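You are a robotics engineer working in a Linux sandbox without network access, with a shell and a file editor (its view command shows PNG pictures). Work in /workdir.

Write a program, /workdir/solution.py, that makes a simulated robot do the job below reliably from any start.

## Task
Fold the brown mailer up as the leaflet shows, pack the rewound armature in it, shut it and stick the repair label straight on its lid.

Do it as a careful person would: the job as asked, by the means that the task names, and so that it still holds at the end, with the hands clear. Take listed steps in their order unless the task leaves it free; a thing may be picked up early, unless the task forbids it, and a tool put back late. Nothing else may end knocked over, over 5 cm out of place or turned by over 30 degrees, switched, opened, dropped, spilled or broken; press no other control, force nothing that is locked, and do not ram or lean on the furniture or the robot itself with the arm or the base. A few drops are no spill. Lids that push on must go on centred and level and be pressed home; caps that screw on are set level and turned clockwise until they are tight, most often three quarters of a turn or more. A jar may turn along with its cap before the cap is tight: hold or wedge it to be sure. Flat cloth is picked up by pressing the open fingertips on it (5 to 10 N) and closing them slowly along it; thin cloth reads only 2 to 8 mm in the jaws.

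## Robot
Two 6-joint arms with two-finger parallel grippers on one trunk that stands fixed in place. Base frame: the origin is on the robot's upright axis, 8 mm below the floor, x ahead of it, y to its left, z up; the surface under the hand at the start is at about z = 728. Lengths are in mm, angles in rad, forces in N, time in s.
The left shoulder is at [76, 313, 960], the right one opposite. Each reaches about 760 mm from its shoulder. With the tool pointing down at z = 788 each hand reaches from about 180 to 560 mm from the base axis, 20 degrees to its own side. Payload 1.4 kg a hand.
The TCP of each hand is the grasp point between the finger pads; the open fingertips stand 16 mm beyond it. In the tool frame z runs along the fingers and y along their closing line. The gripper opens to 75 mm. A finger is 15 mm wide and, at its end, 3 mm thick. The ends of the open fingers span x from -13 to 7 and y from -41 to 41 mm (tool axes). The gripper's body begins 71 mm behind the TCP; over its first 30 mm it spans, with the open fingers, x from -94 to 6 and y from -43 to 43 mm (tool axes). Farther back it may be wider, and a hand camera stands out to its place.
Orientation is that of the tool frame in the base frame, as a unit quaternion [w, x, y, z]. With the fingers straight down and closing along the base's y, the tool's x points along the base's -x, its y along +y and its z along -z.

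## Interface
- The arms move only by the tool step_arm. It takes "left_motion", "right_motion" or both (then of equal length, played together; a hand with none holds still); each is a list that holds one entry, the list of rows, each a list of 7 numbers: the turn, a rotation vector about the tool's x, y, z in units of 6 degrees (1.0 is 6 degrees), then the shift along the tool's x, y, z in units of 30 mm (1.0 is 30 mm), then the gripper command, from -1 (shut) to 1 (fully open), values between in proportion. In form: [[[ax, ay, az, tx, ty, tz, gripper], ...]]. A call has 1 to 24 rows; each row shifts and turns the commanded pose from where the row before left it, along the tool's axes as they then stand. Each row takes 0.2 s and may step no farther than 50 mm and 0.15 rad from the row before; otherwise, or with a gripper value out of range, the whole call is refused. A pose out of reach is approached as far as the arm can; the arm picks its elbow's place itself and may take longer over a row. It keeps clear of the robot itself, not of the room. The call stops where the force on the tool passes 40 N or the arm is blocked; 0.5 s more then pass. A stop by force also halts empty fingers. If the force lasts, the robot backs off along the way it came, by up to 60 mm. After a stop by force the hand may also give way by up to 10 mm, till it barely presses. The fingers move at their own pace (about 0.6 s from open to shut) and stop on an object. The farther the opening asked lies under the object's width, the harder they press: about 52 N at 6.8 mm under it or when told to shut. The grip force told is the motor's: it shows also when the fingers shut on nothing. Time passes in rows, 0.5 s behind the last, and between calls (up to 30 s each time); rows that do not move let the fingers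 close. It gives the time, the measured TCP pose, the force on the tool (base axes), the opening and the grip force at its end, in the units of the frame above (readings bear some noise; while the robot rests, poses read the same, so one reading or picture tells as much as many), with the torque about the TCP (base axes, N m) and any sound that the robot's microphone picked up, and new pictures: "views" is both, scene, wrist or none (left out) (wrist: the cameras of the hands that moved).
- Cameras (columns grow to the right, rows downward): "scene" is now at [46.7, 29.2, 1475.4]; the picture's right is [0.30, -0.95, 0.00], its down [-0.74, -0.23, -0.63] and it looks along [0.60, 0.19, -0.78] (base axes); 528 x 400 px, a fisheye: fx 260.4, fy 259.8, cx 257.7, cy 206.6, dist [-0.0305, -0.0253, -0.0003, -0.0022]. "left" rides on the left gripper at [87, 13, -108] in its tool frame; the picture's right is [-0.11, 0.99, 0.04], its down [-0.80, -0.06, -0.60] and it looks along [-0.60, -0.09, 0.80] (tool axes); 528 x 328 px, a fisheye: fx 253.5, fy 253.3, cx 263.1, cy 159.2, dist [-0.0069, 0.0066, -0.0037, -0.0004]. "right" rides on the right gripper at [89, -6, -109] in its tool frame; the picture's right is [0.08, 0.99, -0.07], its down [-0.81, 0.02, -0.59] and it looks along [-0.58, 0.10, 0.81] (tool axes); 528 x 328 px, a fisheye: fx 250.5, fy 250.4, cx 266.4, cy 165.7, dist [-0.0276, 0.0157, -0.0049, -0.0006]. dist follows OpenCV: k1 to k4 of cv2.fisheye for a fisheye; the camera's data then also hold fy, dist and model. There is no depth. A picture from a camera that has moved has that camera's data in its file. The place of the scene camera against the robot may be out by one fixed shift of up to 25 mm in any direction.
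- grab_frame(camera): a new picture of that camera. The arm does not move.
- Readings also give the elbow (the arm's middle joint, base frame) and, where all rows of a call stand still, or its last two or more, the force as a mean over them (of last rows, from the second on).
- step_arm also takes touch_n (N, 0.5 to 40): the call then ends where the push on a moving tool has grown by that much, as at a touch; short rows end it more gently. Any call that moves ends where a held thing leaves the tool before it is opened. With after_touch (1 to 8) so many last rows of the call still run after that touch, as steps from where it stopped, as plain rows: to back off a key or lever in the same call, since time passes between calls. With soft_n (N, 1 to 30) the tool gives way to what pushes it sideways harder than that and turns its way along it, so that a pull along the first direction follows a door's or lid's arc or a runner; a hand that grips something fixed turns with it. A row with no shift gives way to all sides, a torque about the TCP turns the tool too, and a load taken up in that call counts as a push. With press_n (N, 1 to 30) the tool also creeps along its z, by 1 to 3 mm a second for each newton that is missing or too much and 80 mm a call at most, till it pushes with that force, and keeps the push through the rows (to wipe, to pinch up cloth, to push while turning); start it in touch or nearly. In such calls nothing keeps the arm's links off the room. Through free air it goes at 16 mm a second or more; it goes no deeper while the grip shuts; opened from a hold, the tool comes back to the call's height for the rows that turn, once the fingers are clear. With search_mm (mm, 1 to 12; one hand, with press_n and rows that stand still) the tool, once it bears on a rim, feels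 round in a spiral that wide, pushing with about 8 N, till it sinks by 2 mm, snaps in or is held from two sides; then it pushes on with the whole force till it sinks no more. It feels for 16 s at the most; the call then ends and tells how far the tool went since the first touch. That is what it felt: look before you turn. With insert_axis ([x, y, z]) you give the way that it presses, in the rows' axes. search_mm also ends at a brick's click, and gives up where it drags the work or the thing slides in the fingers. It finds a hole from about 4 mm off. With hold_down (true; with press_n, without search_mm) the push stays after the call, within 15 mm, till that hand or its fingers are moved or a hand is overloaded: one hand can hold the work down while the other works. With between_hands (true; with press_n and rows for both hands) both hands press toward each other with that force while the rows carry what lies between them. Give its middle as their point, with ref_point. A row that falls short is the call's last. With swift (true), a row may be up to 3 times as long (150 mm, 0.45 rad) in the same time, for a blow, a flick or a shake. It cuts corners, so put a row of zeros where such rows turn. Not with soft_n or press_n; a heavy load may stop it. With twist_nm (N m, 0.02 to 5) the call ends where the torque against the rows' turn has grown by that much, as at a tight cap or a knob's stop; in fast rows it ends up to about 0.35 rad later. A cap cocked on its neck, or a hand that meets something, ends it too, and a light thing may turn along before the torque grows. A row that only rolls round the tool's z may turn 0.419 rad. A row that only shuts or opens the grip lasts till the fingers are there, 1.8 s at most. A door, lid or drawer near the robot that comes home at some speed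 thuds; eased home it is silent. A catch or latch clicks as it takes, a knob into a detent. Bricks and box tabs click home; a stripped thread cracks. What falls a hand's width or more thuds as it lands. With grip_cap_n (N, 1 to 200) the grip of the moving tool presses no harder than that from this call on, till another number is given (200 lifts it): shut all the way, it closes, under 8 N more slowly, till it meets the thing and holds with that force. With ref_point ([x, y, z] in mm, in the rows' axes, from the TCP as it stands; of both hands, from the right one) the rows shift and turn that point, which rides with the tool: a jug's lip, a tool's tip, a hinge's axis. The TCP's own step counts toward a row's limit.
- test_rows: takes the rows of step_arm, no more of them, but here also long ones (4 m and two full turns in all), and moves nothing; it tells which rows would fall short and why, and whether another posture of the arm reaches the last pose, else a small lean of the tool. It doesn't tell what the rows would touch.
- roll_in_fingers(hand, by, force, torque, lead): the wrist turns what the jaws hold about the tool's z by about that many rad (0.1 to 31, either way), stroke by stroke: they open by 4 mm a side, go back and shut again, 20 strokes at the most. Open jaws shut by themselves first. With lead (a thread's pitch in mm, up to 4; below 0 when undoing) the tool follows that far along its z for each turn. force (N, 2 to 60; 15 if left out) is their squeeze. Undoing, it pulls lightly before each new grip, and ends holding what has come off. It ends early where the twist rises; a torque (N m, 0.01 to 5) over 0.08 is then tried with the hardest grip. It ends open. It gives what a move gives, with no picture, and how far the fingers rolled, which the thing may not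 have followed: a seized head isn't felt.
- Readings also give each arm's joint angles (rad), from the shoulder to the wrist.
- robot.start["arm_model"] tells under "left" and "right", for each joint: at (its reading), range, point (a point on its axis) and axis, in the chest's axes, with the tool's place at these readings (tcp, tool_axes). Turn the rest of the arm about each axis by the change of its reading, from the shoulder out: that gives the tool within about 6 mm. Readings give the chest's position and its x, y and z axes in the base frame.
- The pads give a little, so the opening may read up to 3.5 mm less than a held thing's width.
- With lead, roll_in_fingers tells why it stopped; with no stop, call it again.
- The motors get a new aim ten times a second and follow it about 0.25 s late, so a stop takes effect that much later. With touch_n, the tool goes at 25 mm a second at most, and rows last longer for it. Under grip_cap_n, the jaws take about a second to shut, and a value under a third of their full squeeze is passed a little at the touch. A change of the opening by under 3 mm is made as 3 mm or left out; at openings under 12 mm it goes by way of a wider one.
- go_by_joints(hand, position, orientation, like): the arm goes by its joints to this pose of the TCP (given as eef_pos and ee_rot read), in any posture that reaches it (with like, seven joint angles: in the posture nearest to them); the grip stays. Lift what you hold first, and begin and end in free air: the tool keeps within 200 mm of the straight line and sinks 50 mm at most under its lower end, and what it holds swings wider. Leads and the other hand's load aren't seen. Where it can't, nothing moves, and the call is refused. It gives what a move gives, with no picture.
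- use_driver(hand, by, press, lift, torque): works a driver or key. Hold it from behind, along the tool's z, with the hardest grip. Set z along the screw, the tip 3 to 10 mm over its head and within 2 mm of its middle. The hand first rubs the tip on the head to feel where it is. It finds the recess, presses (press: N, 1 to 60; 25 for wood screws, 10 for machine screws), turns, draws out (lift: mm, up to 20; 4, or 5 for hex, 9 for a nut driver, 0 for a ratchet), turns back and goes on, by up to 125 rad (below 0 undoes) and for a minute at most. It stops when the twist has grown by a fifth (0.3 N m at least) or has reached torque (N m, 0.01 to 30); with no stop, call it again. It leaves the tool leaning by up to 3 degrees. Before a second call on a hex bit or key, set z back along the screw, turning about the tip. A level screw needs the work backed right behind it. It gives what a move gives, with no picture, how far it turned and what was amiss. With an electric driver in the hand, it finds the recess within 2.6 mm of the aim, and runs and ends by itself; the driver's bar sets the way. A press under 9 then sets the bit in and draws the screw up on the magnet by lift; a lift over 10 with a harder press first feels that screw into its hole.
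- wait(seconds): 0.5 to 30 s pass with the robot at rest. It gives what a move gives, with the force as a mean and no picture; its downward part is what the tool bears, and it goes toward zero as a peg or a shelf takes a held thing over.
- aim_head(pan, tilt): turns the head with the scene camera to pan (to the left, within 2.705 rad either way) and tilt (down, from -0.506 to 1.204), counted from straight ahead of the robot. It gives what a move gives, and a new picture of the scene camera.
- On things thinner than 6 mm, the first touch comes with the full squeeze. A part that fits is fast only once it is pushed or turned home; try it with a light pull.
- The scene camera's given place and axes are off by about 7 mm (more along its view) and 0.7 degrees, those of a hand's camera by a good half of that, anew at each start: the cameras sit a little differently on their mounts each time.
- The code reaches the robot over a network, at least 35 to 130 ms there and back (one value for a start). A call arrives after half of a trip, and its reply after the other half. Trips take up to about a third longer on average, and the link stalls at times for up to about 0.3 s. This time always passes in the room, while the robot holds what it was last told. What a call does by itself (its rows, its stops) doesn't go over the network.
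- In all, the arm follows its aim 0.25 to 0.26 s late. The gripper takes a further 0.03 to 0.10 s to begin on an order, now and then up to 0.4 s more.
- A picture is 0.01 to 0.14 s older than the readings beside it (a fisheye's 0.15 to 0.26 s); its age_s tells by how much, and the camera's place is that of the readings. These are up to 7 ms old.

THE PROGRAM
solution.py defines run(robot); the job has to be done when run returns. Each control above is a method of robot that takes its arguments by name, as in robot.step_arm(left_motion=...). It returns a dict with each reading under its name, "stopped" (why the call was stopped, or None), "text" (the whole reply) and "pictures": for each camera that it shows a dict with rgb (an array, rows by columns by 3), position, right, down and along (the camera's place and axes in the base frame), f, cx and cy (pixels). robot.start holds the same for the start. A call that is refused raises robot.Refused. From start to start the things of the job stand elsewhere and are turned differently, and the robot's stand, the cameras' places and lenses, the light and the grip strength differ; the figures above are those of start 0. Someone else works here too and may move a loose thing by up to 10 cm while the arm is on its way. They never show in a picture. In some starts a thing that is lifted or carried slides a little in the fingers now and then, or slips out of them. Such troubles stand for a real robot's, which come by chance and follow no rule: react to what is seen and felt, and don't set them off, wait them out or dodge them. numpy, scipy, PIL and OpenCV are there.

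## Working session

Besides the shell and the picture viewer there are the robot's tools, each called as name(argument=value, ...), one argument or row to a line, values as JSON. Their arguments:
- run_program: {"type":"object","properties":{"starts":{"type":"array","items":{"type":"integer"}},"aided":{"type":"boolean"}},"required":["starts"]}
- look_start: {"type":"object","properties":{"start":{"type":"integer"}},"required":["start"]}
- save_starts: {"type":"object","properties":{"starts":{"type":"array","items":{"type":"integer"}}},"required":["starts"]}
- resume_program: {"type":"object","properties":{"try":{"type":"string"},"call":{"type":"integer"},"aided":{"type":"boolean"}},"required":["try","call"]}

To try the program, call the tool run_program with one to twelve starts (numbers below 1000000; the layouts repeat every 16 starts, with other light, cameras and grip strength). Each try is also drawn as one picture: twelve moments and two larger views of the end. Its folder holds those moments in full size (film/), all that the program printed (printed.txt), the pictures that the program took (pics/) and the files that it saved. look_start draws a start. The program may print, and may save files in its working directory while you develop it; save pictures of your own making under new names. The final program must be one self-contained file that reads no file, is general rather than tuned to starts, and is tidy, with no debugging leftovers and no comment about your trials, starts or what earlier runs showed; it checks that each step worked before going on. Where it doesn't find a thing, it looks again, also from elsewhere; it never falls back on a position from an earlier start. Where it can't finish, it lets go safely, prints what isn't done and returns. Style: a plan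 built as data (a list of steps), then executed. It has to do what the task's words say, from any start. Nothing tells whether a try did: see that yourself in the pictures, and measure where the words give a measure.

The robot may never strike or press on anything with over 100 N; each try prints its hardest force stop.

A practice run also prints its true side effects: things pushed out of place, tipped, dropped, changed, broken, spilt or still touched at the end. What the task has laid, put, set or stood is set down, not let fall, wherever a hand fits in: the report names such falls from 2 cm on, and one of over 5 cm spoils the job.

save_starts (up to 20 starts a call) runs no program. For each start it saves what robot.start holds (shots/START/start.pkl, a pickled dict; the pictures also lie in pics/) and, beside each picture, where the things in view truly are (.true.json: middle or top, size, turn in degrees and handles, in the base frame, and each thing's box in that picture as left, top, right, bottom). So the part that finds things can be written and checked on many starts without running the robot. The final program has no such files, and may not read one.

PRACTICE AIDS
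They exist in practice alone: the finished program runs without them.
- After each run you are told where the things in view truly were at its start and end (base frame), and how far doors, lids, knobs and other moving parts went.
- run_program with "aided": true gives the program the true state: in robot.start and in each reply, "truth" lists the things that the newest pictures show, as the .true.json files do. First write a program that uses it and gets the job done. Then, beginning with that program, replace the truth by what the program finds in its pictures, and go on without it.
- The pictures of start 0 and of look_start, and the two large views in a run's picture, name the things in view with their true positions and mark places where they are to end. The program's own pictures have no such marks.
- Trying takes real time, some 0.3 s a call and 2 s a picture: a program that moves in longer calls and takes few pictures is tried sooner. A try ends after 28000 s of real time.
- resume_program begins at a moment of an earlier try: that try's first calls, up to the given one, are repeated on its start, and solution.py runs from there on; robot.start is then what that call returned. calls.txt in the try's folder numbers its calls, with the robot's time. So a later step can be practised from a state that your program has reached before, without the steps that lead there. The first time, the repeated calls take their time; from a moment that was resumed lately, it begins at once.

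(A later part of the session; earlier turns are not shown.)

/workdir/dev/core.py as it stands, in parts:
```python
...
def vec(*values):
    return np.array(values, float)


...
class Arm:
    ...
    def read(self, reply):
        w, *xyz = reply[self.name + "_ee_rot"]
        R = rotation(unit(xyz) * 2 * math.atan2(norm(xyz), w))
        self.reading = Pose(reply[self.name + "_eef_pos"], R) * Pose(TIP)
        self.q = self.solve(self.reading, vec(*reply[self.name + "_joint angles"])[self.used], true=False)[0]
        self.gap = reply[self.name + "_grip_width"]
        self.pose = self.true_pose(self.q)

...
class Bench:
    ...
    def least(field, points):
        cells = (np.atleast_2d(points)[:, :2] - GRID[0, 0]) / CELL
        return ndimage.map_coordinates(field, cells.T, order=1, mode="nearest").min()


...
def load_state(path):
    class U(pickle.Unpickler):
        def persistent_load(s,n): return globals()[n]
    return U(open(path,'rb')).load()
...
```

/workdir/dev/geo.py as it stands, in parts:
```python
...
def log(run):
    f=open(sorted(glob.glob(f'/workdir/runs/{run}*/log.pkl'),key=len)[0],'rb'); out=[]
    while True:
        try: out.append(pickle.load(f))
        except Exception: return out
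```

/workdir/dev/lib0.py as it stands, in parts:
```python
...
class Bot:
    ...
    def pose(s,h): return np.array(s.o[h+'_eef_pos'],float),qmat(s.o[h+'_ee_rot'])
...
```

```bash
cd /workdir && cat src/f_things.py
```

```text
# ---------------------------------------------------------------- finding the things

CELL = 4.0
GRID = np.dstack(np.meshgrid(np.arange(0, 900, CELL), np.arange(-760, 760, CELL), indexing="ij"))
FEEDER_HEIGHT = 75.0
CORE = 18.0                                          # the armature's greatest radius


def oblong(x0, x1, half_width):
    return [(x0, half_width), (x1, half_width), (x1, -half_width), (x0, -half_width)]


LABEL = oblong(-33, 33, 35)                          # x leads from the label's foot to its head
FEEDER = oblong(-9, 109, 60)                         # in the label's frame

# How a thing looks from above: its height, the least fit that counts, and patches of
# (stuff, weight, outlines, outlines left out).
Look = namedtuple("Look", "height least patches")
BLANK_LOOK = Look(CARD, 0.25, [(card, 1.0, [panel.outline for panel in PANELS.values()], [])])
ARMATURE_LOOK = Look(CORE, 0.61, [
    (not_bench, 0.1, [oblong(-40, 38, 13), oblong(38, 58, 7)], []),
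    (not_bench, -0.4, [oblong(-95, 95, 36)], [oblong(-50, 45, 23), oblong(45, 66, 17), oblong(-80, 80, 11)]),
    (dark_grey, 0.2, [oblong(-24, 20, 10), oblong(43, 56, 5)], []),
    (copper, -0.1, [oblong(-18, 14, 10)], []),
    (copper, 0.2, [oblong(-40, -31, 9), oblong(27, 36, 9)], [])])
LABEL_LOOK = Look(FEEDER_HEIGHT, 0.74, [
    (paper, 0.4, [oblong(-28, 28, 30)], []),
    (slate, 0.4, [oblong(-5, 105, 56)], [oblong(-40, 40, 42)]),
    (not_bench, -0.2, [oblong(0, 130, 100)], [oblong(-40, 115, 80)])])


def top_view(view, image, z):
    return view.sample(view.project(np.dstack([GRID, np.full(GRID.shape[:2], z)])), image)


def paint(shape, outlines, origin):
    """A mask of the outlines on a grid of cells whose first one lies at origin."""
    mask = np.zeros(shape, np.uint8)
    for outline in outlines:
        cv2.fillPoly(mask, [np.int32(16 * (np.array(outline)[:, :2] - origin)[:, ::-1] / CELL)], 1, shift=4)
    return mask


def cells_near(point, radius):
    return np.linalg.norm(GRID - point[:2], axis=2) < radius


def spot(view, look, level, region, yaws=range(-180, 180, 5)):
    """The pose within a region of cells at which a thing best fits the view, and how well, from -1 to 1."""
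    height, _, patches = look
    half = int(max(norm(corner) for patch in patches for outline in patch[2] for corner in outline) / CELL) + 1
    seen = np.ones(view.rgb.shape[:2], np.float32)
    for corners in view.links + view.fingers:
        cv2.fillConvexPoly(seen, cv2.convexHull(np.int32(view.project(corners))), 0)
    maps = {stuff: np.pad(top_view(view, seen * stuff(view), level + height), half) for stuff, *_ in patches}
    found = []
    for yaw in yaws:
        scores = np.where(region, 0.0, -2.0)
        for stuff, weight, *outlines in patches:
            inside, left_out = (paint([2 * half + 1] * 2, [outline @ turn(Z, -yaw)[:2, :2] for outline in part],
                                      -half * CELL) for part in outlines)
            mask = np.float32(inside > left_out)
            scores = scores + cv2.matchTemplate(maps[stuff], mask, cv2.TM_CCORR) * weight / mask.sum()
        cell = np.unravel_index(scores.argmax(), scores.shape)
        found.append((flat_pose(*GRID[cell], level, yaw), scores[cell]))
    return max(found, key=lambda item: item[1])


def depth_within(region):
    """For each cell how far inside the region it lies; less than 0 outside."""
    return CELL * (ndimage.distance_transform_edt(region) - ndimage.distance_transform_edt(~region))


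class Bench:
    """Where the bench is, and how far each place on it is from the things that are not to be touched."""

    def __init__(self, view, box, armature, label):
        self.level = box.p[2]
        green = ndimage.binary_opening(top_view(view, not_bench(view), self.level) < -0.3, iterations=2)
        loose = self.cover([box(corners[::2]) for corners in CORNERS] + [laid(armature, oblong(-80, 80, 25))])
        free = ndimage.binary_closing(green | ndimage.binary_dilation(loose, iterations=5), iterations=4)
        parts = ndimage.label(free)[0]
        top = self.cover([cv2.convexHull(np.float32(GRID[green & (parts == np.median(parts[loose]))]))[:, 0]])
        self.support = depth_within(top)
        standing = ndimage.binary_opening(top & ~free, iterations=5)
        standing |= self.cover([laid(label, FEEDER), laid(label, LABEL)])
        self.clearance = depth_within(~standing)

    def room_for(self, poses):
        """How far a hand at these poses keeps from the things that stand on the bench."""
        points = np.vstack([pose(HAND_HULL) for pose in poses])
        low = points[:, 2] < self.level + FEEDER_HEIGHT + 20
        return self.least(self.clearance, points[low]) if low.any() else np.inf

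    @staticmethod
    def cover(outlines):
        return paint(GRID.shape[:2], outlines, GRID[0, 0]) > 0

    @staticmethod
    def least(field, points):
        cells = (np.atleast_2d(points)[:, :2] - GRID[0, 0]) / CELL
        return ndimage.map_coordinates(field, cells.T, order=1, mode="nearest").min()


def laid(pose, outline):
    return pose([(x, y, 0) for x, y in outline])
```

```bash
cd /workdir && cat src/a_base.py src/b_arm.py src/g_job.py
```

```text
"""Fold a roll-end mailer, pack an armature in it, shut it and label its lid.

Lengths are in mm, forces in N; angles are in degrees unless they are joint angles or rotation vectors.
The mailer's own frame has its origin on the bench under the middle of its floor, x along its length,
y toward the lid and z up.
"""
import math
import re
from collections import namedtuple
from contextlib import suppress

import cv2
import numpy as np
from scipy import ndimage
from scipy.optimize import least_squares

X, Y, Z = np.eye(3)
ZERO = np.zeros(3)


class Trouble(Exception):
    """A step did not work."""


# ---------------------------------------------------------------- geometry

def vec(*values):
    return np.array(values, float)


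def norm(v):
    return float(np.linalg.norm(v))


def unit(v):
    return np.asarray(v, float) / norm(v)


def sin(degrees):
    return math.sin(math.radians(degrees))


def cos(degrees):
    return math.cos(math.radians(degrees))


def bearing(v):
    return math.degrees(math.atan2(v[1], v[0]))


def wrap(degrees, period=360.0):
    return (degrees + period / 2) % period - period / 2


def rotation(rotvec):
    return cv2.Rodrigues(np.asarray(rotvec, float))[0]


def rotvec(matrix):
    """Rotation vector of a matrix, exact also for very small turns."""
    half = vec(matrix[2, 1] - matrix[1, 2], matrix[0, 2] - matrix[2, 0], matrix[1, 0] - matrix[0, 1]) / 2
    sine, cosine = norm(half), (np.trace(matrix) - 1) / 2
    if cosine < -0.9:
        return cv2.Rodrigues(np.ascontiguousarray(matrix))[0].ravel()
    return half * math.atan2(sine, cosine) / sine if sine > 1e-12 else half


def turn(axis, degrees):
    return rotation(unit(axis) * math.radians(degrees))


class Pose:
    """A frame: its origin p and its axes, the columns of R."""

    def __init__(self, p=ZERO, R=np.eye(3)):
        self.p, self.R = np.array(p, float), np.array(R, float)

    def __call__(self, points):
        return np.asarray(points, float) @ self.R.T + self.p

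    def __mul__(self, other):
        return Pose(self(other.p), self.R @ other.R)

    def inverse(self):
        return Pose(-self.R.T @ self.p, self.R.T)

    def nudged(self, twist):
        """Turned about its origin by twist[:3] and shifted by twist[3:]."""
        return Pose(self.p + twist[3:], rotation(twist[:3]) @ self.R)

    def twist_to(self, other):
        return np.r_[rotvec(other.R @ self.R.T), other.p - self.p]

    def toward(self, other, share):
        return self.nudged(share * self.twist_to(other))

    @property
    def yaw(self):
        return bearing(self.R[:, 0])


def flat_pose(x, y, z, yaw):
    return Pose((x, y, z), turn(Z, yaw))


def hinge(point, axis, degrees):
    """The motion of turning about a line."""
    R = turn(axis, degrees)
    return Pose(np.asarray(point, float) - R @ point, R)


# ---------------------------------------------------------------- the arms

TIP = vec(0, 0, 16)                                  # the fingertips, from the TCP
WRIST = vec(-44, 0, -200)                            # this and what follows, from the fingertips
FINGER = np.array([(x, y, z) for z, xs, ys in ((3, (-14, 8), (-2, 6)), (-87, (-94, 8), (-2, 34))) for x in xs for y in ys])
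HAND_CORNERS = np.array([(x, y, z) for x, half, z in ((6, 43, -87), (-94, 43, -87), (6, 43, -117), (-94, 43, -117),
                                                      (105, 25, -110), (105, 25, -145)) for y in (-half, half)])
HAND_HULL = np.vstack([ZERO, HAND_CORNERS[:4] / 3, HAND_CORNERS[:4] * 2 / 3, HAND_CORNERS])
SPRINGS = vec(80, 80, 80, 10, 10, 10) * 1000         # N mm per rad
STICTION = np.radians([0.15, 0.33, 0.25, 0.23, 0.32, 0.2])
ELBOW_BENT = vec(-9, -9, 0.6, -9, -9, -9)            # a straighter arm is too inexact
LINK_MASSES = vec(1.47, 0.98, 0.47, 0.4, 0.6)
# How far each term of an arm's error is expected to be from nothing.
ERROR_TERMS = {
    "zero": vec(0.01, 0.015, 0.015, 0.06, 0.05, 0.05),
    "sag": vec(0.001, 0.002, 0.002, 0.006, 0.006, 0.006),
    "play": vec(0.001, 0.001, 0.001, 0.003, 0.003, 0.004),
    "shift": vec(15, 15, 15),
    "stand": vec(0.008, 0.008, 0.004, 3, 3, 3),
    "camera": vec(0.006, 0.006, 0.006, 3, 3, 3),
}

# The robot refuses to bring these balls (x, y, z from the fingertips, radius) onto the edge of its own chest plate.
HAND_BALLS = np.array([(2, 0, -13, 55), (100, 0, -141, 54), (-31, 0, -94, 97), (-50, 0, -250, 90)])
PLATE_X, PLATE_Z = 125.0, (801.0, 848.0)

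# Where the fingertips are to be, the force that they are to exert there, their opening, and a torque (N mm).
Aim = namedtuple("Aim", "pose force gap torque", defaults=(ZERO, None, ZERO))


def between(a, b, share):
    return Aim(a.pose.toward(b.pose, share), *(u + share * (v - u) for u, v in zip(a[1:], b[1:])))


def rows_between(a, b, speed):
    twist, force = a.pose.twist_to(b.pose), b.force - a.force
    way = max(norm(twist[3:] + 1.5 * force), 240 * norm(twist[:3]), abs(b.gap - a.gap))
    return max(1, math.ceil(way / (0.2 * speed)), math.ceil(norm(force) / 3))


def subdivided(goals, speed):
    """The aims, row by row, that take the arms through the goals."""
    last, steps = {arm: arm.aim for arm in goals[0]}, []
    for goal in goals:
        goal = {arm: aim._replace(gap=last[arm].gap) if aim.gap is None else aim for arm, aim in goal.items()}
        count = max(rows_between(last[arm], aim, speed) for arm, aim in goal.items())
        steps += [{arm: between(last[arm], aim, (k + 1) / count) for arm, aim in goal.items()} for k in range(count)]
        last = goal
    return steps


def clear_of_plate(pose):
    x, _, z = pose(HAND_BALLS[:, :3]).T
    return (np.hypot(np.maximum(x - PLATE_X, 0), z - np.clip(z, *PLATE_Z)) > HAND_BALLS[:, 3]).all()


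class Arm:
    """Kinematics of one arm, with the errors between its readings and where it truly is."""

    def __init__(self, name, start):
        model = start["arm_model"][name]
        used = [i for i, (low, high) in enumerate(model["range"]) if high > low]
        chest = vec(*start["chest position"])
        self.name, self.used = name, used
        self.side = 1 if name == "left" else -1
        self.rest = vec(*model["at"])[used]
        self.low, self.high = np.array(model["range"])[used].T
        self.points = np.array(model["point"])[used] + chest
        self.axes = np.array([unit(model["axis"][i]) for i in used])
        u, _, v = np.linalg.svd(np.array(model["tool_axes"]).T)
        self.tool = Pose(model["tcp"] + chest, u @ v) * Pose(TIP)
        self.errors = {key: 0 * spread for key, spread in ERROR_TERMS.items()}
        self.q = self.rest.copy()
        self.read(start)
        self.command = self.reading
        self.aim = Aim(self.pose, ZERO, 75.0)
        self.aim_q = self.q.copy()
        self.lead = np.zeros(6)
        self.trim = np.zeros(6)

    def chain(self, q):
        """Joint points, joint axes and the fingertips' pose by the maker's model."""
        R, t, points, axes = np.eye(3), ZERO, [], []
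        for point, axis, angle in zip(self.points, self.axes, q - self.rest):
            points.append(R @ point + t)
            axes.append(R @ axis)
            R = R @ rotation(axis * angle)
            t = points[-1] - R @ point
        return np.array(points), np.array(axes), Pose(t, R) * self.tool

    def jacobian(self, q):
        points, axes, tip = self.chain(q)
        return np.c_[axes, np.cross(axes, tip.p - points)].T

    def posture(self, q):
        """What the errors depend on: gravity's torque on each joint and the joints' rates per shift of the tool."""
        points, axes, tip = self.chain(q)
        middles = np.vstack([(points[1:4] + points[2:5]) / 2, points[5], tip((-40, 0, -96))])
        moments = np.array([LINK_MASSES[max(j - 1, 0):] @ (middles[max(j - 1, 0):] - points[j]) for j in range(6)])
        torque = 0.00981 * (axes[:, 1] * moments[:, 0] - axes[:, 0] * moments[:, 1])
        return torque, np.linalg.pinv(np.c_[axes, np.cross(axes, tip.p - points)].T)[:, 3:]

    def true_pose(self, q, errors=None, posture=None):
        """Where the fingertips truly are at the joint readings q."""
        e = errors or self.errors
        torque, rates = posture or self.posture(q)
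        tip = self.chain(q + e["zero"] + e["sag"] * torque + e["play"] * np.tanh(torque / 0.05))[2]
        # The shift fades where the arm is nearly stretched.
        shift = e["shift"] * min(1.0, 0.1 / (np.abs(rates @ e["shift"]).max() + 1e-9))
        lean = rotation(e["stand"][:3])
        return Pose(self.points[0] + lean @ (tip.p - self.points[0]) + e["stand"][3:] + shift, lean @ tip.R)

    def solve(self, pose, q, true=True):
        """Joint readings near q that give the pose, and whether they do. Out of reach, the tool leans."""
        weights = vec(40, 40, 40, 1, 1, 1)
        low, high = (np.maximum(self.low + 0.04, ELBOW_BENT), self.high - 0.04) if true else (-9.0, 9.0)
        for _ in range(40):
            twist = (self.true_pose(q) if true else self.chain(q)[2]).twist_to(pose)
            if norm(twist * weights) < 0.005:
                break
            J = self.jacobian(q) * weights[:, None]
            for _ in range(3):
                step = np.linalg.solve(J.T @ J + 4 * np.eye(6), J.T @ (twist * weights))
                J[:, ((q <= low) & (step < 0)) | ((q >= high) & (step > 0))] = 0
            last, q = q, np.clip(q + step * min(1.0, 0.3 / np.abs(step).max()), low, high)
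            if np.abs(q - last).max() < 1e-5:
                break
        return q, norm(twist[:3]) < 0.01 and norm(twist[3:]) < 1.0

    def solve_afresh(self, pose):
        """The same, with the hand turned either way."""
        return max((self.solve(pose, vec(0, 0.5, 1.5, 1, 1.57, spin)) for spin in (-1.5, 1.5)), key=lambda found: found[1])

    def read(self, reply):
        w, *xyz = reply[self.name + "_ee_rot"]
        R = rotation(unit(xyz) * 2 * math.atan2(norm(xyz), w))
        self.reading = Pose(reply[self.name + "_eef_pos"], R) * Pose(TIP)
        self.q = self.solve(self.reading, vec(*reply[self.name + "_joint angles"])[self.used], true=False)[0]
        self.gap = reply[self.name + "_grip_width"]
        self.pose = self.true_pose(self.q)

    def fingers(self):
        return [self.pose((FINGER + Y * self.gap / 2) * (1, side, 1)) for side in (1, -1)]

    def links(self):
        """The corners of boxes around the hand and the links."""
        joints = [*self.chain(self.q)[0][1:], self.pose(-140 * Z)]
        cube = 45 * np.array([(x, y, z) for x in (-1, 1) for y in (-1, 1) for z in (-1, 1)])
        return [np.vstack([self.pose(HAND_CORNERS[:8]), *self.fingers()]),
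                *(np.vstack([a + cube, b + cube]) for a, b in zip(joints, joints[1:]))]

    def set_errors(self, errors):
        self.errors = errors
        self.pose = self.true_pose(self.q)
        self.aim = self.aim._replace(pose=self.true_pose(self.aim_q))

    def push(self):
        """The force that the joints' springs put on the fingertips."""
        strain = self.solve(self.command, self.q, true=False)[0] - self.q
        levers = self.jacobian(self.q)[3:].T / SPRINGS[:, None]
        return np.linalg.lstsq(levers, strain, rcond=None)[0]

    def row_to(self, aim):
        """Make aim the arm's aim; gives the row that commands it."""
        for lean in range(0, 40, 2):
            q, reached = self.solve(Pose(aim.pose.p, turn(Y, lean) @ aim.pose.R), self.aim_q)
            strain = self.jacobian(q).T @ np.r_[aim.torque, aim.force] / SPRINGS
            if clear_of_plate(self.chain(q + strain)[2]):
                break
        if not reached or lean: unreached(self, aim, q, lean)  # DEV
        self.lead = np.clip(self.lead + 2 * (q - self.aim_q), -STICTION, STICTION)
        self.trim = self.trim * math.exp(-norm(q - self.aim_q) / 0.15)
        self.aim, self.aim_q = aim, q
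        strained = np.clip(q + self.lead + self.trim + strain, self.low + 0.01, self.high - 0.01)
        step = self.command.inverse() * self.chain(strained)[2]
        step = Pose(TIP) * step * Pose(-TIP)
        spin = rotvec(step.R)
        share = min(1.0, 0.149 / (norm(spin) + 1e-9), 49.5 / (norm(step.p) + 1e-9))
        self.command = self.command * Pose(-TIP) * Pose(share * step.p, rotation(share * spin)) * Pose(TIP)
        return [float(v) for v in (*(share * spin / math.radians(6)), *(share * step.p / 30), aim.gap / 37.5 - 1)]


class Rig:
    """Both arms, moved by aims."""

    def __init__(self, robot):
        self.robot = robot
        self.left, self.right = self.arms = [Arm(name, robot.start) for name in ("left", "right")]
        self.heard = ""

    def take(self, reply):
        for arm in self.arms:
            arm.read(reply)
        self.heard += reply["text"]
        return reply

    def move(self, aims, speed=150.0, pause=0, **options):
        """Take each arm through its list of aims; the lists are played together."""
        paths = {arm: [path] if isinstance(path, Aim) else list(path) for arm, path in aims.items()}
        steps = subdivided([{arm: path[min(k, len(path) - 1)] for arm, path in paths.items()}
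                            for k in range(max(map(len, paths.values())) + pause)], speed)
        stops = 0
        while steps:
            rows = {arm.name + "_motion": [[arm.row_to(step[arm]) for step in steps[:24]]] for arm in steps[0]}
            reply = self.take(self.robot.step_arm(**rows, **options))
            if not reply["stopped"] and "short by" not in reply["text"]:
                steps = steps[24:]
                continue
            stopped(reply)  # DEV
            stops += 1
            kept = {arm: arm.aim for arm in self.arms}
            for arm in self.arms:
                self.jump(arm, arm.pose)
            # A jolt passes, and a flap that springs from the closing jaws is reported like a lost load.
            passing = re.search(r"row (\d+).*(left the tool|passed its limit)", reply["stopped"] or "")
            if not passing or stops > 2:
                raise Trouble("an arm was stopped on its way")
            steps = subdivided([{**kept, **step} for step in steps[int(passing.group(1)):] or steps[-1:]], 0.7 * speed)

    def grip(self, arm, squeeze):
        """Shut the fingers with that force, and wait until they have come to rest."""
        for _ in range(4):
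            before = arm.gap
            self.move({arm: arm.aim._replace(gap=0)}, 400, grip_cap_n=squeeze)
            if arm.gap < CARD or before - arm.gap < 0.5:
                return

    def jump(self, arm, pose):
        """Go a short way by the joints; the command is then known exactly."""
        q, _ = arm.solve(pose, arm.q)
        command = arm.chain(q)[2]
        spin = rotvec(command.R)
        quaternion = [math.cos(norm(spin) / 2), *(unit(spin) * math.sin(norm(spin) / 2))]
        like = np.zeros(7)
        like[arm.used] = q
        self.take(self.robot.go_by_joints(hand=arm.name, position=command(-TIP).tolist(),
                                          orientation=[float(v) for v in quaternion], like=like.tolist()))
        arm.command, arm.aim_q, arm.aim = command, q, Aim(pose, ZERO, arm.aim.gap)
        arm.lead, arm.trim = np.zeros(6), np.zeros(6)

    def settle(self, *arms, within=0.8, tries=4):
        """In free air, trim the commands until the fingertips are at their aims."""
        for _ in range(tries):
            off = [arm for arm in arms if norm(arm.pose.p - arm.aim.pose.p) > within]
            if not off:
                return
            for arm in off:
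                arm.trim = np.clip(arm.trim + 0.7 * (arm.aim_q - arm.q), -0.03, 0.03)
            self.move({arm: arm.aim for arm in off})


def hand(heading, pitch=0.0, roll=0.0):
    """Axes of a hand that points down. Its camera looks toward heading; pitch swings the fingertips
    forward, roll swings them to the left."""
    return turn(Z, heading) @ turn(X, roll) @ turn(Y, -pitch) @ np.diag([-1.0, 1.0, -1.0])


# ---------------------------------------------------------------- what the robot knows, and how it looks

CAMERAS = ("scene", "left", "right")
NEAREST = 190.0                                      # nearer than this, the robot's plate hides the bench
CLEAR = 120.0                                        # above the bench, over all that lies or stands on it

# Places from which to search: the left hand's (the right one's is mirrored), and the head's pan and tilt.
LOOKOUTS = [((260, 440, 1000), 0.0, 1.05), ((290, 290, 1000), 0.0, 1.05), ((380, 440, 960), 0.0, 0.9)]

# Heading, pitch and roll of the right hand (the left one's are mirrored), and its distance from the blank.
FEW_SHOTS = [(0, 0, 10, 170), (45, 30, 0, 150), (95, 15, -10, 130), (0, 10, 40, 150)]
MANY_SHOTS = [(0, 0, 0, 130), (0, -10, 20, 100), (-35, 0, 35, 130), (0, 0, 55, 170), (0, 25, 45, 160), (0, 30, 0, 110),
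              (45, 45, 0, 140), (45, 0, 0, 95), (95, 10, -30, 115), (95, 25, 0, 105), (95, 55, 0, 165),
              (130, 20, -35, 130)]


def require(condition, complaint):
    if not condition:
        raise Trouble(complaint)


def reaching(arm, point, axes):
    """The axes for a hand at point, leant outward if that is far off and inward if it is near the plate."""
    out = (point - 240 * axes[:, 2] - arm.points[0]) * (1, 1, 0)
    return turn(np.cross(out, Z), max(0, norm(out) - 440) / 4.2) @ turn(Y, np.clip((260 - point[0]) / 3, 0, 25)) @ axes


class Job(Rig):
    """The robot and its knowledge of the things."""

    def __init__(self, robot):
        super().__init__(robot)
        self.level = robot.start["chest position"][2] - 240.0      # a guess until the hands' cameras have seen it
        self.head = Pose()                                         # from the scene camera's told pose to its true one
        self.bench_tints = None                                    # the bench's tints against grey
        self.bench_seen = {name: [] for name in CAMERAS}           # and as each camera has shown them
        self.card_seen = {name: [0.36] for name in CAMERAS}        # the card's warmth as each camera has shown it
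        self.box = self.armature = self.label = self.bench = None
        self.sideways = self.facing = None                         # the two poses at which the mailer is worked
        self.label_held = None                                     # the hand's pose on the label that it holds
        self.label_laid = False
        self.folds = {}
        self.lid_bent = 0.0                                        # how far the lid's crease has been bent yet
        self.within_reach = (cells_near(self.left.points[0], 690) | cells_near(self.right.points[0], 690)) \
            & (GRID[..., 0] > NEAREST)

    def view(self, arm=None):
        """A new picture by that arm's camera, or else by the scene camera."""
        name = arm.name if arm else "scene"
        view = View(self.robot.grab_frame(camera=name)["pictures"][name])
        self.bench_seen[name].append(view.bench_tints()[:2])
        bench = np.median(self.bench_seen[name], axis=0)
        if arm:
            view.pose = mounted(arm.pose, arm.reading.inverse() * view.told, arm.errors["camera"])
            view.fingers = arm.fingers()
        else:
            view.pose = self.head * view.told
            view.links = self.left.links() + self.right.links()
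            self.bench_tints = bench - view.foot_tints()[:2]       # the robot's grey plate shows at its foot
        view.balance(bench - self.bench_tints, self.bench_tints)
        if self.box and not self.folds:
            warm = view.sample(view.project(self.box([0.6 * BLANK_POINTS[::8]])), view.tints[0])
            self.card_seen[name].extend(warm[warm > 0.12])
        view.brown = np.median(self.card_seen[name])
        return view

    def raised(self, aim):
        return Aim(Pose(np.maximum(aim.pose.p, (-np.inf, -np.inf, self.level + CLEAR)), aim.pose.R), ZERO, aim.gap)

    def travel(self, aims):
        """Take arms to their aims by a way that is clear of the things on the bench."""
        self.move({arm: [self.raised(arm.aim), self.raised(aim), aim] for arm, aim in aims.items()}, 220)

    def swing(self, arm, aim):
        """Rise, and go to an aim that is far round from the last one, with all joints turning evenly."""
        first, last, start = arm.aim_q, arm.solve_afresh(aim.pose)[0], self.raised(arm.aim)
        way = [Pose(start.pose.toward(aim.pose, share).p, arm.true_pose(first + share * (last - first)).R)
               for share in np.linspace(0.125, 0.875, 7)]
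        self.move({arm: [start, *map(Aim, way), aim]}, 200)

    def touch_down(self, aims, force=2.5):
        """Lower arms onto the bench at their aims; gives for each how far above its aim it came to rest."""
        self.move({arm: aim._replace(force=-force * Z) for arm, aim in aims.items()}, 30)
        return {arm: float(np.clip(arm.pose.p[2] - aim.pose.p[2], -8, 8)) for arm, aim in aims.items()}

    def parked(self, arm):
        gap = 0 if arm is self.right and self.label_held else 75
        return Aim(Pose((330, arm.side * 330, self.level + 175), hand(-arm.side * 15)), gap=gap)

    def park(self, *arms):
        self.travel({arm: self.parked(arm) for arm in arms})

    def let_go(self):
        """Ease off, open the fingers and draw both hands back; one may have to wait for the other."""
        for back in (80, 30, 0):
            for arm in self.arms:
                if norm(arm.pose.p - self.parked(arm).pose.p) < 20:
                    continue
                gap = min(75.0, arm.gap + 20) if arm.gap > 1 else 0.0
                with suppress(Trouble, self.robot.Refused):
                    self.move({arm: [Aim(arm.pose), Aim(arm.pose, gap=gap), Aim(arm.pose * Pose(-back * Z))]},
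                              80, grip_cap_n=200)
                    self.swing(arm, self.parked(arm))

    def search(self, *looks):
        """A view from above that shows all these things, and their poses."""
        for (x, y, z), pan, tilt in LOOKOUTS:
            self.travel({arm: Aim(Pose((x, arm.side * y, z), hand(-arm.side * 30)), gap=75) for arm in self.arms})
            self.take(self.robot.aim_head(pan=pan, tilt=tilt))
            view = self.view()
            found = [spot(view, look, self.level, self.within_reach) for look in looks]
            note("search", [round(float(score), 2) for _, score in found])  # DEV
            if all(score > look.least for (_, score), look in zip(found, looks)):
                return view, *(pose for pose, _ in found)
        raise Trouble("a thing was not found on the bench")

    def survey(self):
        """Find the flat blank, the armature, the label and the free room on the bench."""
        view, self.box, self.armature, self.label = self.search(BLANK_LOOK, ARMATURE_LOOK, LABEL_LOOK)
        self.box = fit_mailer([view], self.box, {}, {})[0]
        self.bench = Bench(view, self.box, self.armature, self.label)

    def find_blank(self):
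        view = self.view()
        box, score = spot(view, BLANK_LOOK, self.level, cells_near(self.box.p, 250))
        require(score > 0.2, "the blank was lost from sight")
        self.box = fit_mailer([view], box, {}, {})[0]
        return view

    def look(self, arms, ranges):
        self.fit([self.view(arm) for arm in (None, *arms)], ranges)

    def fit(self, views, ranges):
        """Learn the mailer's pose, and the angles of the creases in ranges."""
        roughly = fit_mailer(views, self.box, self.folds, {}, reach=120)[0]
        start = roughly if moved_by(roughly, self.box) > 14 else self.box
        self.box, self.folds = fit_mailer(views, start, self.folds, ranges)
        report(self, " look")  # DEV

    def calibrate(self, looks):
        """Look at the flat blank from several sides, to learn where it and the hands truly are."""
        self.find_blank()
        shots, before = [], self.box
        target = before((0, 20, 0))
        target[0] = np.clip(400, target[0] - 50, target[0] + 90)
        for arm in self.arms:
            for heading, pitch, roll, distance in looks:
                pose = Pose(target, hand(-arm.side * heading, pitch, -arm.side * roll)) * Pose(-distance * Z)
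                self.move({arm: Aim(pose, gap=75)}, 200, pause=2)
                view = self.view(arm)
                box, score = spot(view, BLANK_LOOK, self.level, cells_near(before.p, 80), before.yaw + vec(-5, 0, 5))
                shots.append(Shot(arm, arm.q, arm.reading.inverse() * view.told, view, sight_blank(view, box)))
            self.park(arm)
        view = self.find_blank()
        require(moved_by(before, self.box) < 8, "the blank was moved")
        box, errors, _ = fit_errors(self.arms, [shot for shot in shots if shot.sighting.found > 0.3], self.box)
        shots = [sighted_again(shot, box, errors[shot.arm]) for shot in shots]
        shots = [shot for shot in shots if shot.sighting.found > 0.15]
        require(all(sum(shot.arm is arm for shot in shots) > 0.6 * len(looks) for arm in self.arms),
                "the blank was not seen well")
        box, errors, misfit = fit_errors(self.arms, shots, self.box)
        note("calib", len(shots), misfit)  # DEV
        require(misfit < 4, "the views of the blank do not agree")
        self.head = box * sight_blank(view, self.box, (0.01, 0.01, 0.01, 12, 12, 12)).pose * view.told.inverse()
        self.box, self.level = box, box.p[2]
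        for arm in self.arms:
            arm.set_errors(errors[arm])


def moved_by(a, b):
    """How far the ends of the mailer are apart in two poses."""
    return norm(a.p - b.p) + 2 * abs(wrap(a.yaw - b.yaw))
```

```bash
cd /workdir; ls runs | tail -20; ls runs/116_start61; cat runs/116_start61/out.txt | head -60; cat dev/again.py dev/show.py
```

```text
109_start33
110_start33
111_start35
111_start36
111_start37
111_start38
111_start39
111_start45
114_start35
114_start36
114_start38
114_start40
114_start41
114_start45
115_start42
115_start43
115_start44
115_start61
116_start44
116_start61
calls.txt
film
film.png
log.pkl
out.txt
pics
printed.txt
solution.py
state1.pkl
state2.pkl
state3.pkl
search [0.74, 0.92, 0.98] | #5 0:wake (517, 95, 148) err -5,9,-1 | 
calib 8 0.8 | #25 1:learn_roughly frame [-8.2 -2.9 -0.9] (517, 95, 148) | 
search [0.84, 0.93, 0.98] | places [352. -25. 717.4] [395. 80. 717.4] | #28 2:clear_way (517, 95, 148) err 2,3,-0 | 
528 98 148 | push [-1.6 -1.2 -3.5] [-2.5 -0.4 -1.6] | push [-0.6 -1. -3.4] [-3.7 0.4 -2.3] | push [0.4 -0.7 -3.2] [-2.8 1.1 -3.4] | 396 43 141 | push [3. -3. -4.5] [-6. 8.9 -7.6] | push [4.6 -3.5 -4.9] [0.1 2.2 0.7] | push [5.1 -3.3 -4.4] [2. 1.6 1. ] | 401 33 118 | push [13.7 0.3 -3.1] [-7. 10.3 -5.1] | push [16.3 -0.3 -3.6] [-7.1 12.3 -8.8] | push [18.8 -0.8 -3.9] [-2.5 11.6 -6.2] | 373 7 70 | push [2.7 -5.2 -5.7] [-1.1 1.1 -2.7] | push [2.2 -3.7 -3.3] [-1.4 0.7 -2.5] | push [0.2 -2.2 -2.5] [-0.8 0.3 -2.4] | 379 -31 42 | push [2.2 -2.1 -3.9] [-1. 4.6 -4.7] | push [3.5 -2.3 -4.7] [0.2 4.3 -3.6] | 373 -31 33 | push [0.9 -1.9 -5. ] [-1.3 4.5 -4.8] | push [-0.4 -1. -5.1] [0.1 4.2 -3.8] | push [-1.7 -0.5 -5.4] [0.8 4.4 -3.7] | 370 -27 27 | push [22.6 -2.8 -0.5] [-3.5 0.9 -1.9] | push [25.6 -3.4 -1.5] [-4.3 2.6 -3.1] | STOPPED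 row 1 (left hand): the arm was blocked (hand on something outside); the co [(1179, 'turn_sideways'), (1168, 'slide_blank')] | lay the blank sideways: an arm was stopped on its way
318 -33 13 | push [23.2 -5. -0.3] [-2. 0.5 -2. ] | push [25.6 -5.5 -0.8] [-2. 1. -2.3] | STOPPED row 1 (left hand): the arm was blocked (hand on something outside); the co [(1179, 'turn_sideways'), (1168, 'slide_blank')] | lay the blank sideways: an arm was stopped on its way
316 -28 14 | push [23. -4.3 -1.5] [-1.9 0.1 -2. ] | STOPPED row 1 (left hand): the arm was blocked (hand on something outside); the co [(1179, 'turn_sideways'), (1168, 'slide_blank')] | lay the blank sideways: an arm was stopped on its way
#116 3:x (304, -35, 14) err -5,-2,-1 | 
cpu 19.7 | # again(run, state=None) -> job whose robot replays the log (from the call of that state)
import sys; sys.path.insert(0,'/workdir/dev')
import core
from core import *
from geo import log
def again(run,state=None):
    L=log(run)
    class Robot:
        class Refused(Exception): pass
        start=L[0][2]; n=0; tag=''; truth={}
        def __getattr__(s,name):
            def g(**kw):
                s.n+=1; assert L[s.n][0]==name,(s.n,name); o=L[s.n][2]; s.truth.update({t['name']:t for t in o.get('truth') or []}); return o
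            return g
    r=Robot()
    if state is None: return Job(r),L
    job,r.n=load_state(f'/workdir/runs/{run}/state{state}.pkl'); job.robot=r; job.__dict__={**Job(r).__dict__,**job.__dict__}
    for x in L[:r.n+1]: r.truth.update({t['name']:t for t in x[2].get('truth') or []})
    if job.bench_tints is None:
        for x in L[:r.n+1]:
            if x[0]=='grab_frame' and not x[3]:
                c=x[1]['camera']; v=View(x[2]['pictures'][c]); job.bench_seen[c].append(v.bench_tints()[:2])
                if c=='scene': job.bench_tints=np.median(job.bench_seen[c],axis=0)-v.foot_tints()[:2]
    return job,L
# show.py RUN STEP FROM TO : tips in the believed box frame at the end of each call
import sys; sys.path.insert(0,'/workdir/dev')
from core import *
from geo import log
import glob
np.set_printoptions(precision=0,suppress=True,linewidth=200)
L=log(sys.argv[1]); d=sorted(glob.glob(f'/workdir/runs/{sys.argv[1]}*'),key=len)[0]
job,n=load_state(sys.argv[2] if '/' in sys.argv[2] else f'{d}/state{sys.argv[2]}.pkl'); off=int(open(d+'/calls.txt').read().strip().split('\n')[-1].split()[0])-(len(L)-1)
I=lambda v:' '.join(str(int(round(x))) for x in v)
for i in range(int(sys.argv[3]),min(int(sys.argv[4])+1,len(L)+off)):
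    nm,kw,o,tag=L[i-off]
    if nm=='grab_frame':
        cv2.imwrite(f'/workdir/tmp/p{i}.png',o['pictures'][kw['camera']]['rgb'][...,::-1]); print(i,kw['camera'],end='; '); continue
    for a in job.arms:
        if a.name+'_motion' in kw:
            a.read(o); print(i,a.name[0],len(kw[a.name+'_motion'][0]),'p',I(job.box.inverse()(a.pose.p)),'gap',a.gap,'q',I(np.degrees(a.q)),'F',I(o[a.name+'_force']),o.get('heard') or '')
```

```bash
cd /workdir && cat > tmp/t1.py <<'EOF'
import sys; sys.path.insert(0,'/workdir/dev')
from core import *
from geo import log
np.set_printoptions(precision=0,suppress=True,linewidth=200)
L=log('116_start61')
job,n=load_state('/workdir/runs/116_start61/state3.pkl')
print(n, job.level)
I=lambda v:' '.join(str(int(round(x))) for x in v)
for i in range(n,len(L)):
    nm,kw,o,tag=L[i]
    if nm=='grab_frame':
        t=[t for t in o.get('truth') or [] if 'mailer' in t['name']]
        print(i,kw['camera'], t[0].get('middle'), t[0].get('turned') if t else '')
        cv2.imwrite(f'/workdir/tmp/p{i}.png',o['pictures'][kw['camera']]['rgb'][...,::-1]); continue
    if i<72: continue
    s=''
    for a in job.arms:
        a.read(o); s+=f" {a.name[0]} {I(a.pose.p-job.level*Z)} F {I(o[a.name+'_force'])} |"
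    print(i,nm[:4],s)
    if i>100: break
print([ (t['name']) for t in L[0][2]['truth']])
EOF
python3 tmp/t1.py; cat runs/116_start61/printed.txt | tail -5
```

```text
28 717.3522898143436
28 scene None None
29 scene None None
38 scene None None
47 scene None None
56 scene None None
65 scene None None
72 step  l 329 330 175 F -1 -2 -2 | r 330 -330 174 F -6 0 -2 |
73 scene None None
74 step  l 344 197 25 F -1 1 3 | r 279 -171 25 F 1 1 2 |
75 step  l 343 198 3 F -4 0 7 | r 281 -172 0 F 0 -1 8 |
76 step  l 372 174 6 F -5 2 5 | r 265 -142 1 F -2 -4 5 |
77 step  l 372 175 6 F -1 0 5 | r 266 -141 1 F 5 -3 2 |
78 step  l 372 175 6 F 3 0 4 | r 266 -141 0 F -1 -5 4 |
79 step  l 369 178 6 F 6 -2 3 | r 266 -139 0 F 4 -2 0 |
80 step  l 370 191 27 F 2 -1 -2 | r 265 -155 24 F -2 -1 1 |
81 step  l 331 331 174 F 0 -1 0 | r 331 -332 172 F -1 0 0 |
82 scene None None
83 step  l 284 232 25 F 0 0 3 | r 469 -119 25 F 7 1 0 |
84 step  l 285 234 -4 F -2 -1 4 | r 466 -119 -1 F 0 -1 8 |
85 step  l 306 220 2 F -29 5 5 | r 391 -130 1 F 9 0 0 |
86 step  l 307 219 2 F -36 7 7 | r 376 -133 1 F 6 -3 4 |
87 step  l 290 224 19 F -1 0 1 | r 382 -135 1 F 0 0 0 |
88 go_b  l 290 223 19 F 6 0 -4 | r 382 -134 1 F 0 -1 0 |
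89 go_b  l 290 224 19 F 0 0 0 | r 381 -135 1 F -3 -2 1 |
90 step  l 337 233 81 F 3 -1 -3 | r 381 -135 1 F 0 0 0 |
91 step  l 330 329 174 F 3 0 0 | r 381 -135 1 F -1 -1 1 |
92 step  l 330 329 174 F 1 0 0 | r 379 -154 77 F 4 2 -2 |
93 step  l 330 329 174 F 2 0 0 | r 330 -331 175 F -1 0 -1 |
94 scene None None
95 step  l 299 240 24 F 0 0 2 | r 390 -148 25 F 0 1 1 |
96 step  l 300 241 -2 F -1 1 7 | r 388 -148 0 F -1 -1 6 |
97 step  l 307 229 2 F -32 8 3 | r 376 -129 0 F -1 -3 3 |
98 step  l 308 228 1 F -32 9 1 | r 371 -129 0 F 4 0 0 |
99 step  l 288 236 20 F -2 0 2 | r 373 -129 1 F -1 0 1 |
100 go_b  l 289 236 20 F -2 0 2 | r 372 -129 0 F 0 0 0 |
101 go_b  l 289 236 20 F -1 0 0 | r 372 -129 0 F 0 0 0 |
['brown mailer', 'rewound armature', 'brown mailer inside', 'repair label', 'label feeder', 'brown mailer right inner wall', 'brown mailer right front ear', 'brown mailer tuck flap', 'brown mailer right wall top']
```

View /workdir/runs/116_start61/film.png

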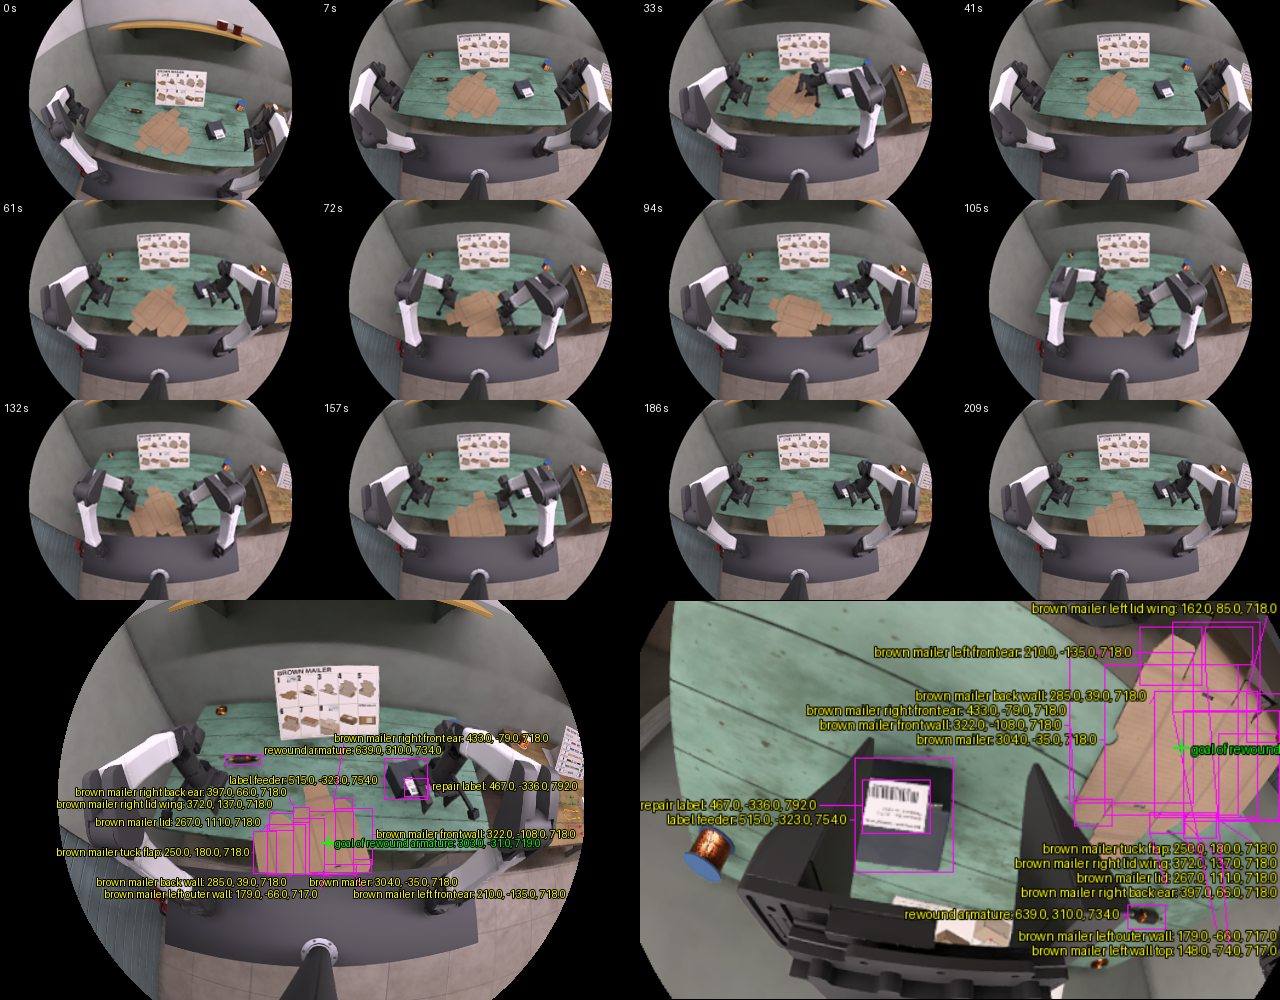

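```bash
cd /workdir && cat > tmp/t2.py <<'EOF'
import sys; sys.path.insert(0,'/workdir/dev')
from core import *
from geo import log
import glob,os
np.set_printoptions(precision=0,suppress=True,linewidth=200)
seen=set()
for d in sorted(glob.glob('/workdir/runs/1[01]*_start*'))[::-1]:
    if not os.path.exists(d+'/state3.pkl'): continue
    s=int(d.split('start')[1])
    if s%16 in seen: continue
    try: job,n=load_state(d+'/state3.pkl')
    except Exception as e: continue
    seen.add(s%16)
    def edge(y):
        for x in range(100,500,2):
            if job.bench.least(job.bench.support,vec(x,y,0))>0: return x
    print(s%16,d.split('/')[-1],[edge(y) for y in (-300,-150,0,150,230,300)],job.sideways.p[:2],job.facing.p[:2], job.box.p[:2], int(job.box.yaw))
EOF
python3 tmp/t2.py | sort -n
```

```text
0 108_start32 [184, 188, 196, 208, 212, 224] [352. 105.] [395. 130.] [392.  91.] 82
1 108_start33 [172, 196, 228, 260, 276, 292] [352.  -5.] [395.  20.] [430.  74.] -61
2 106_start2 [284, 280, 276, 268, 264, 264] [342.  55.] [375. 190.] [405. 103.] -117
3 114_start35 [192, 188, 188, 184, 180, 180] [332.  75.] [385. 100.] [385.  19.] 110
4 114_start36 [164, 164, 164, 164, 164, 164] [352.  75.] [395. 100.] [443.  12.] -54
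5 111_start37 [188, 192, 196, 196, 200, 200] [352. -45.] [395.  10.] [ 302. -136.] 113
6 114_start38 [324, 296, 268, 240, 226, 212] [352.  -5.] [395.   0.] [473.  96.] 26
7 111_start39 [180, 176, 172, 168, 168, 168] [352. -15.] [395.  30.] [343.  10.] -75
8 114_start40 [164, 168, 176, 182, 184, 188] [352.  -5.] [395.  40.] [328. -40.] -95
9 114_start41 [228, 224, 220, 212, 212, 208] [352. -35.] [395. 120.] [405. 241.] -143
10 106_start10 [180, 176, 172, 168, 164, 164] [322. 105.] [365. 130.] [390.  50.] 174
11 107_start11 [292, 284, 272, 264, 260, 256] [352.  15.] [385. 150.] [414. 206.] -61
12 116_start44 [212, 180, 168, 160, 156, 156] [352. -25.] [395. 110.] [443.  76.] 132
13 116_start61 [256, 268, 280, 292, 296, 300] [352. -25.] [395.  80.] [529.  99.] 148
14 108_start14 [252, 256, 260, 260, 264, 264] [352. -45.] [395.  10.] [ 466. -105.] -113
15 107_start15 [308, 280, 252, 220, 206, 192] [352.  75.] [395. 220.] [431. 138.] -77
```

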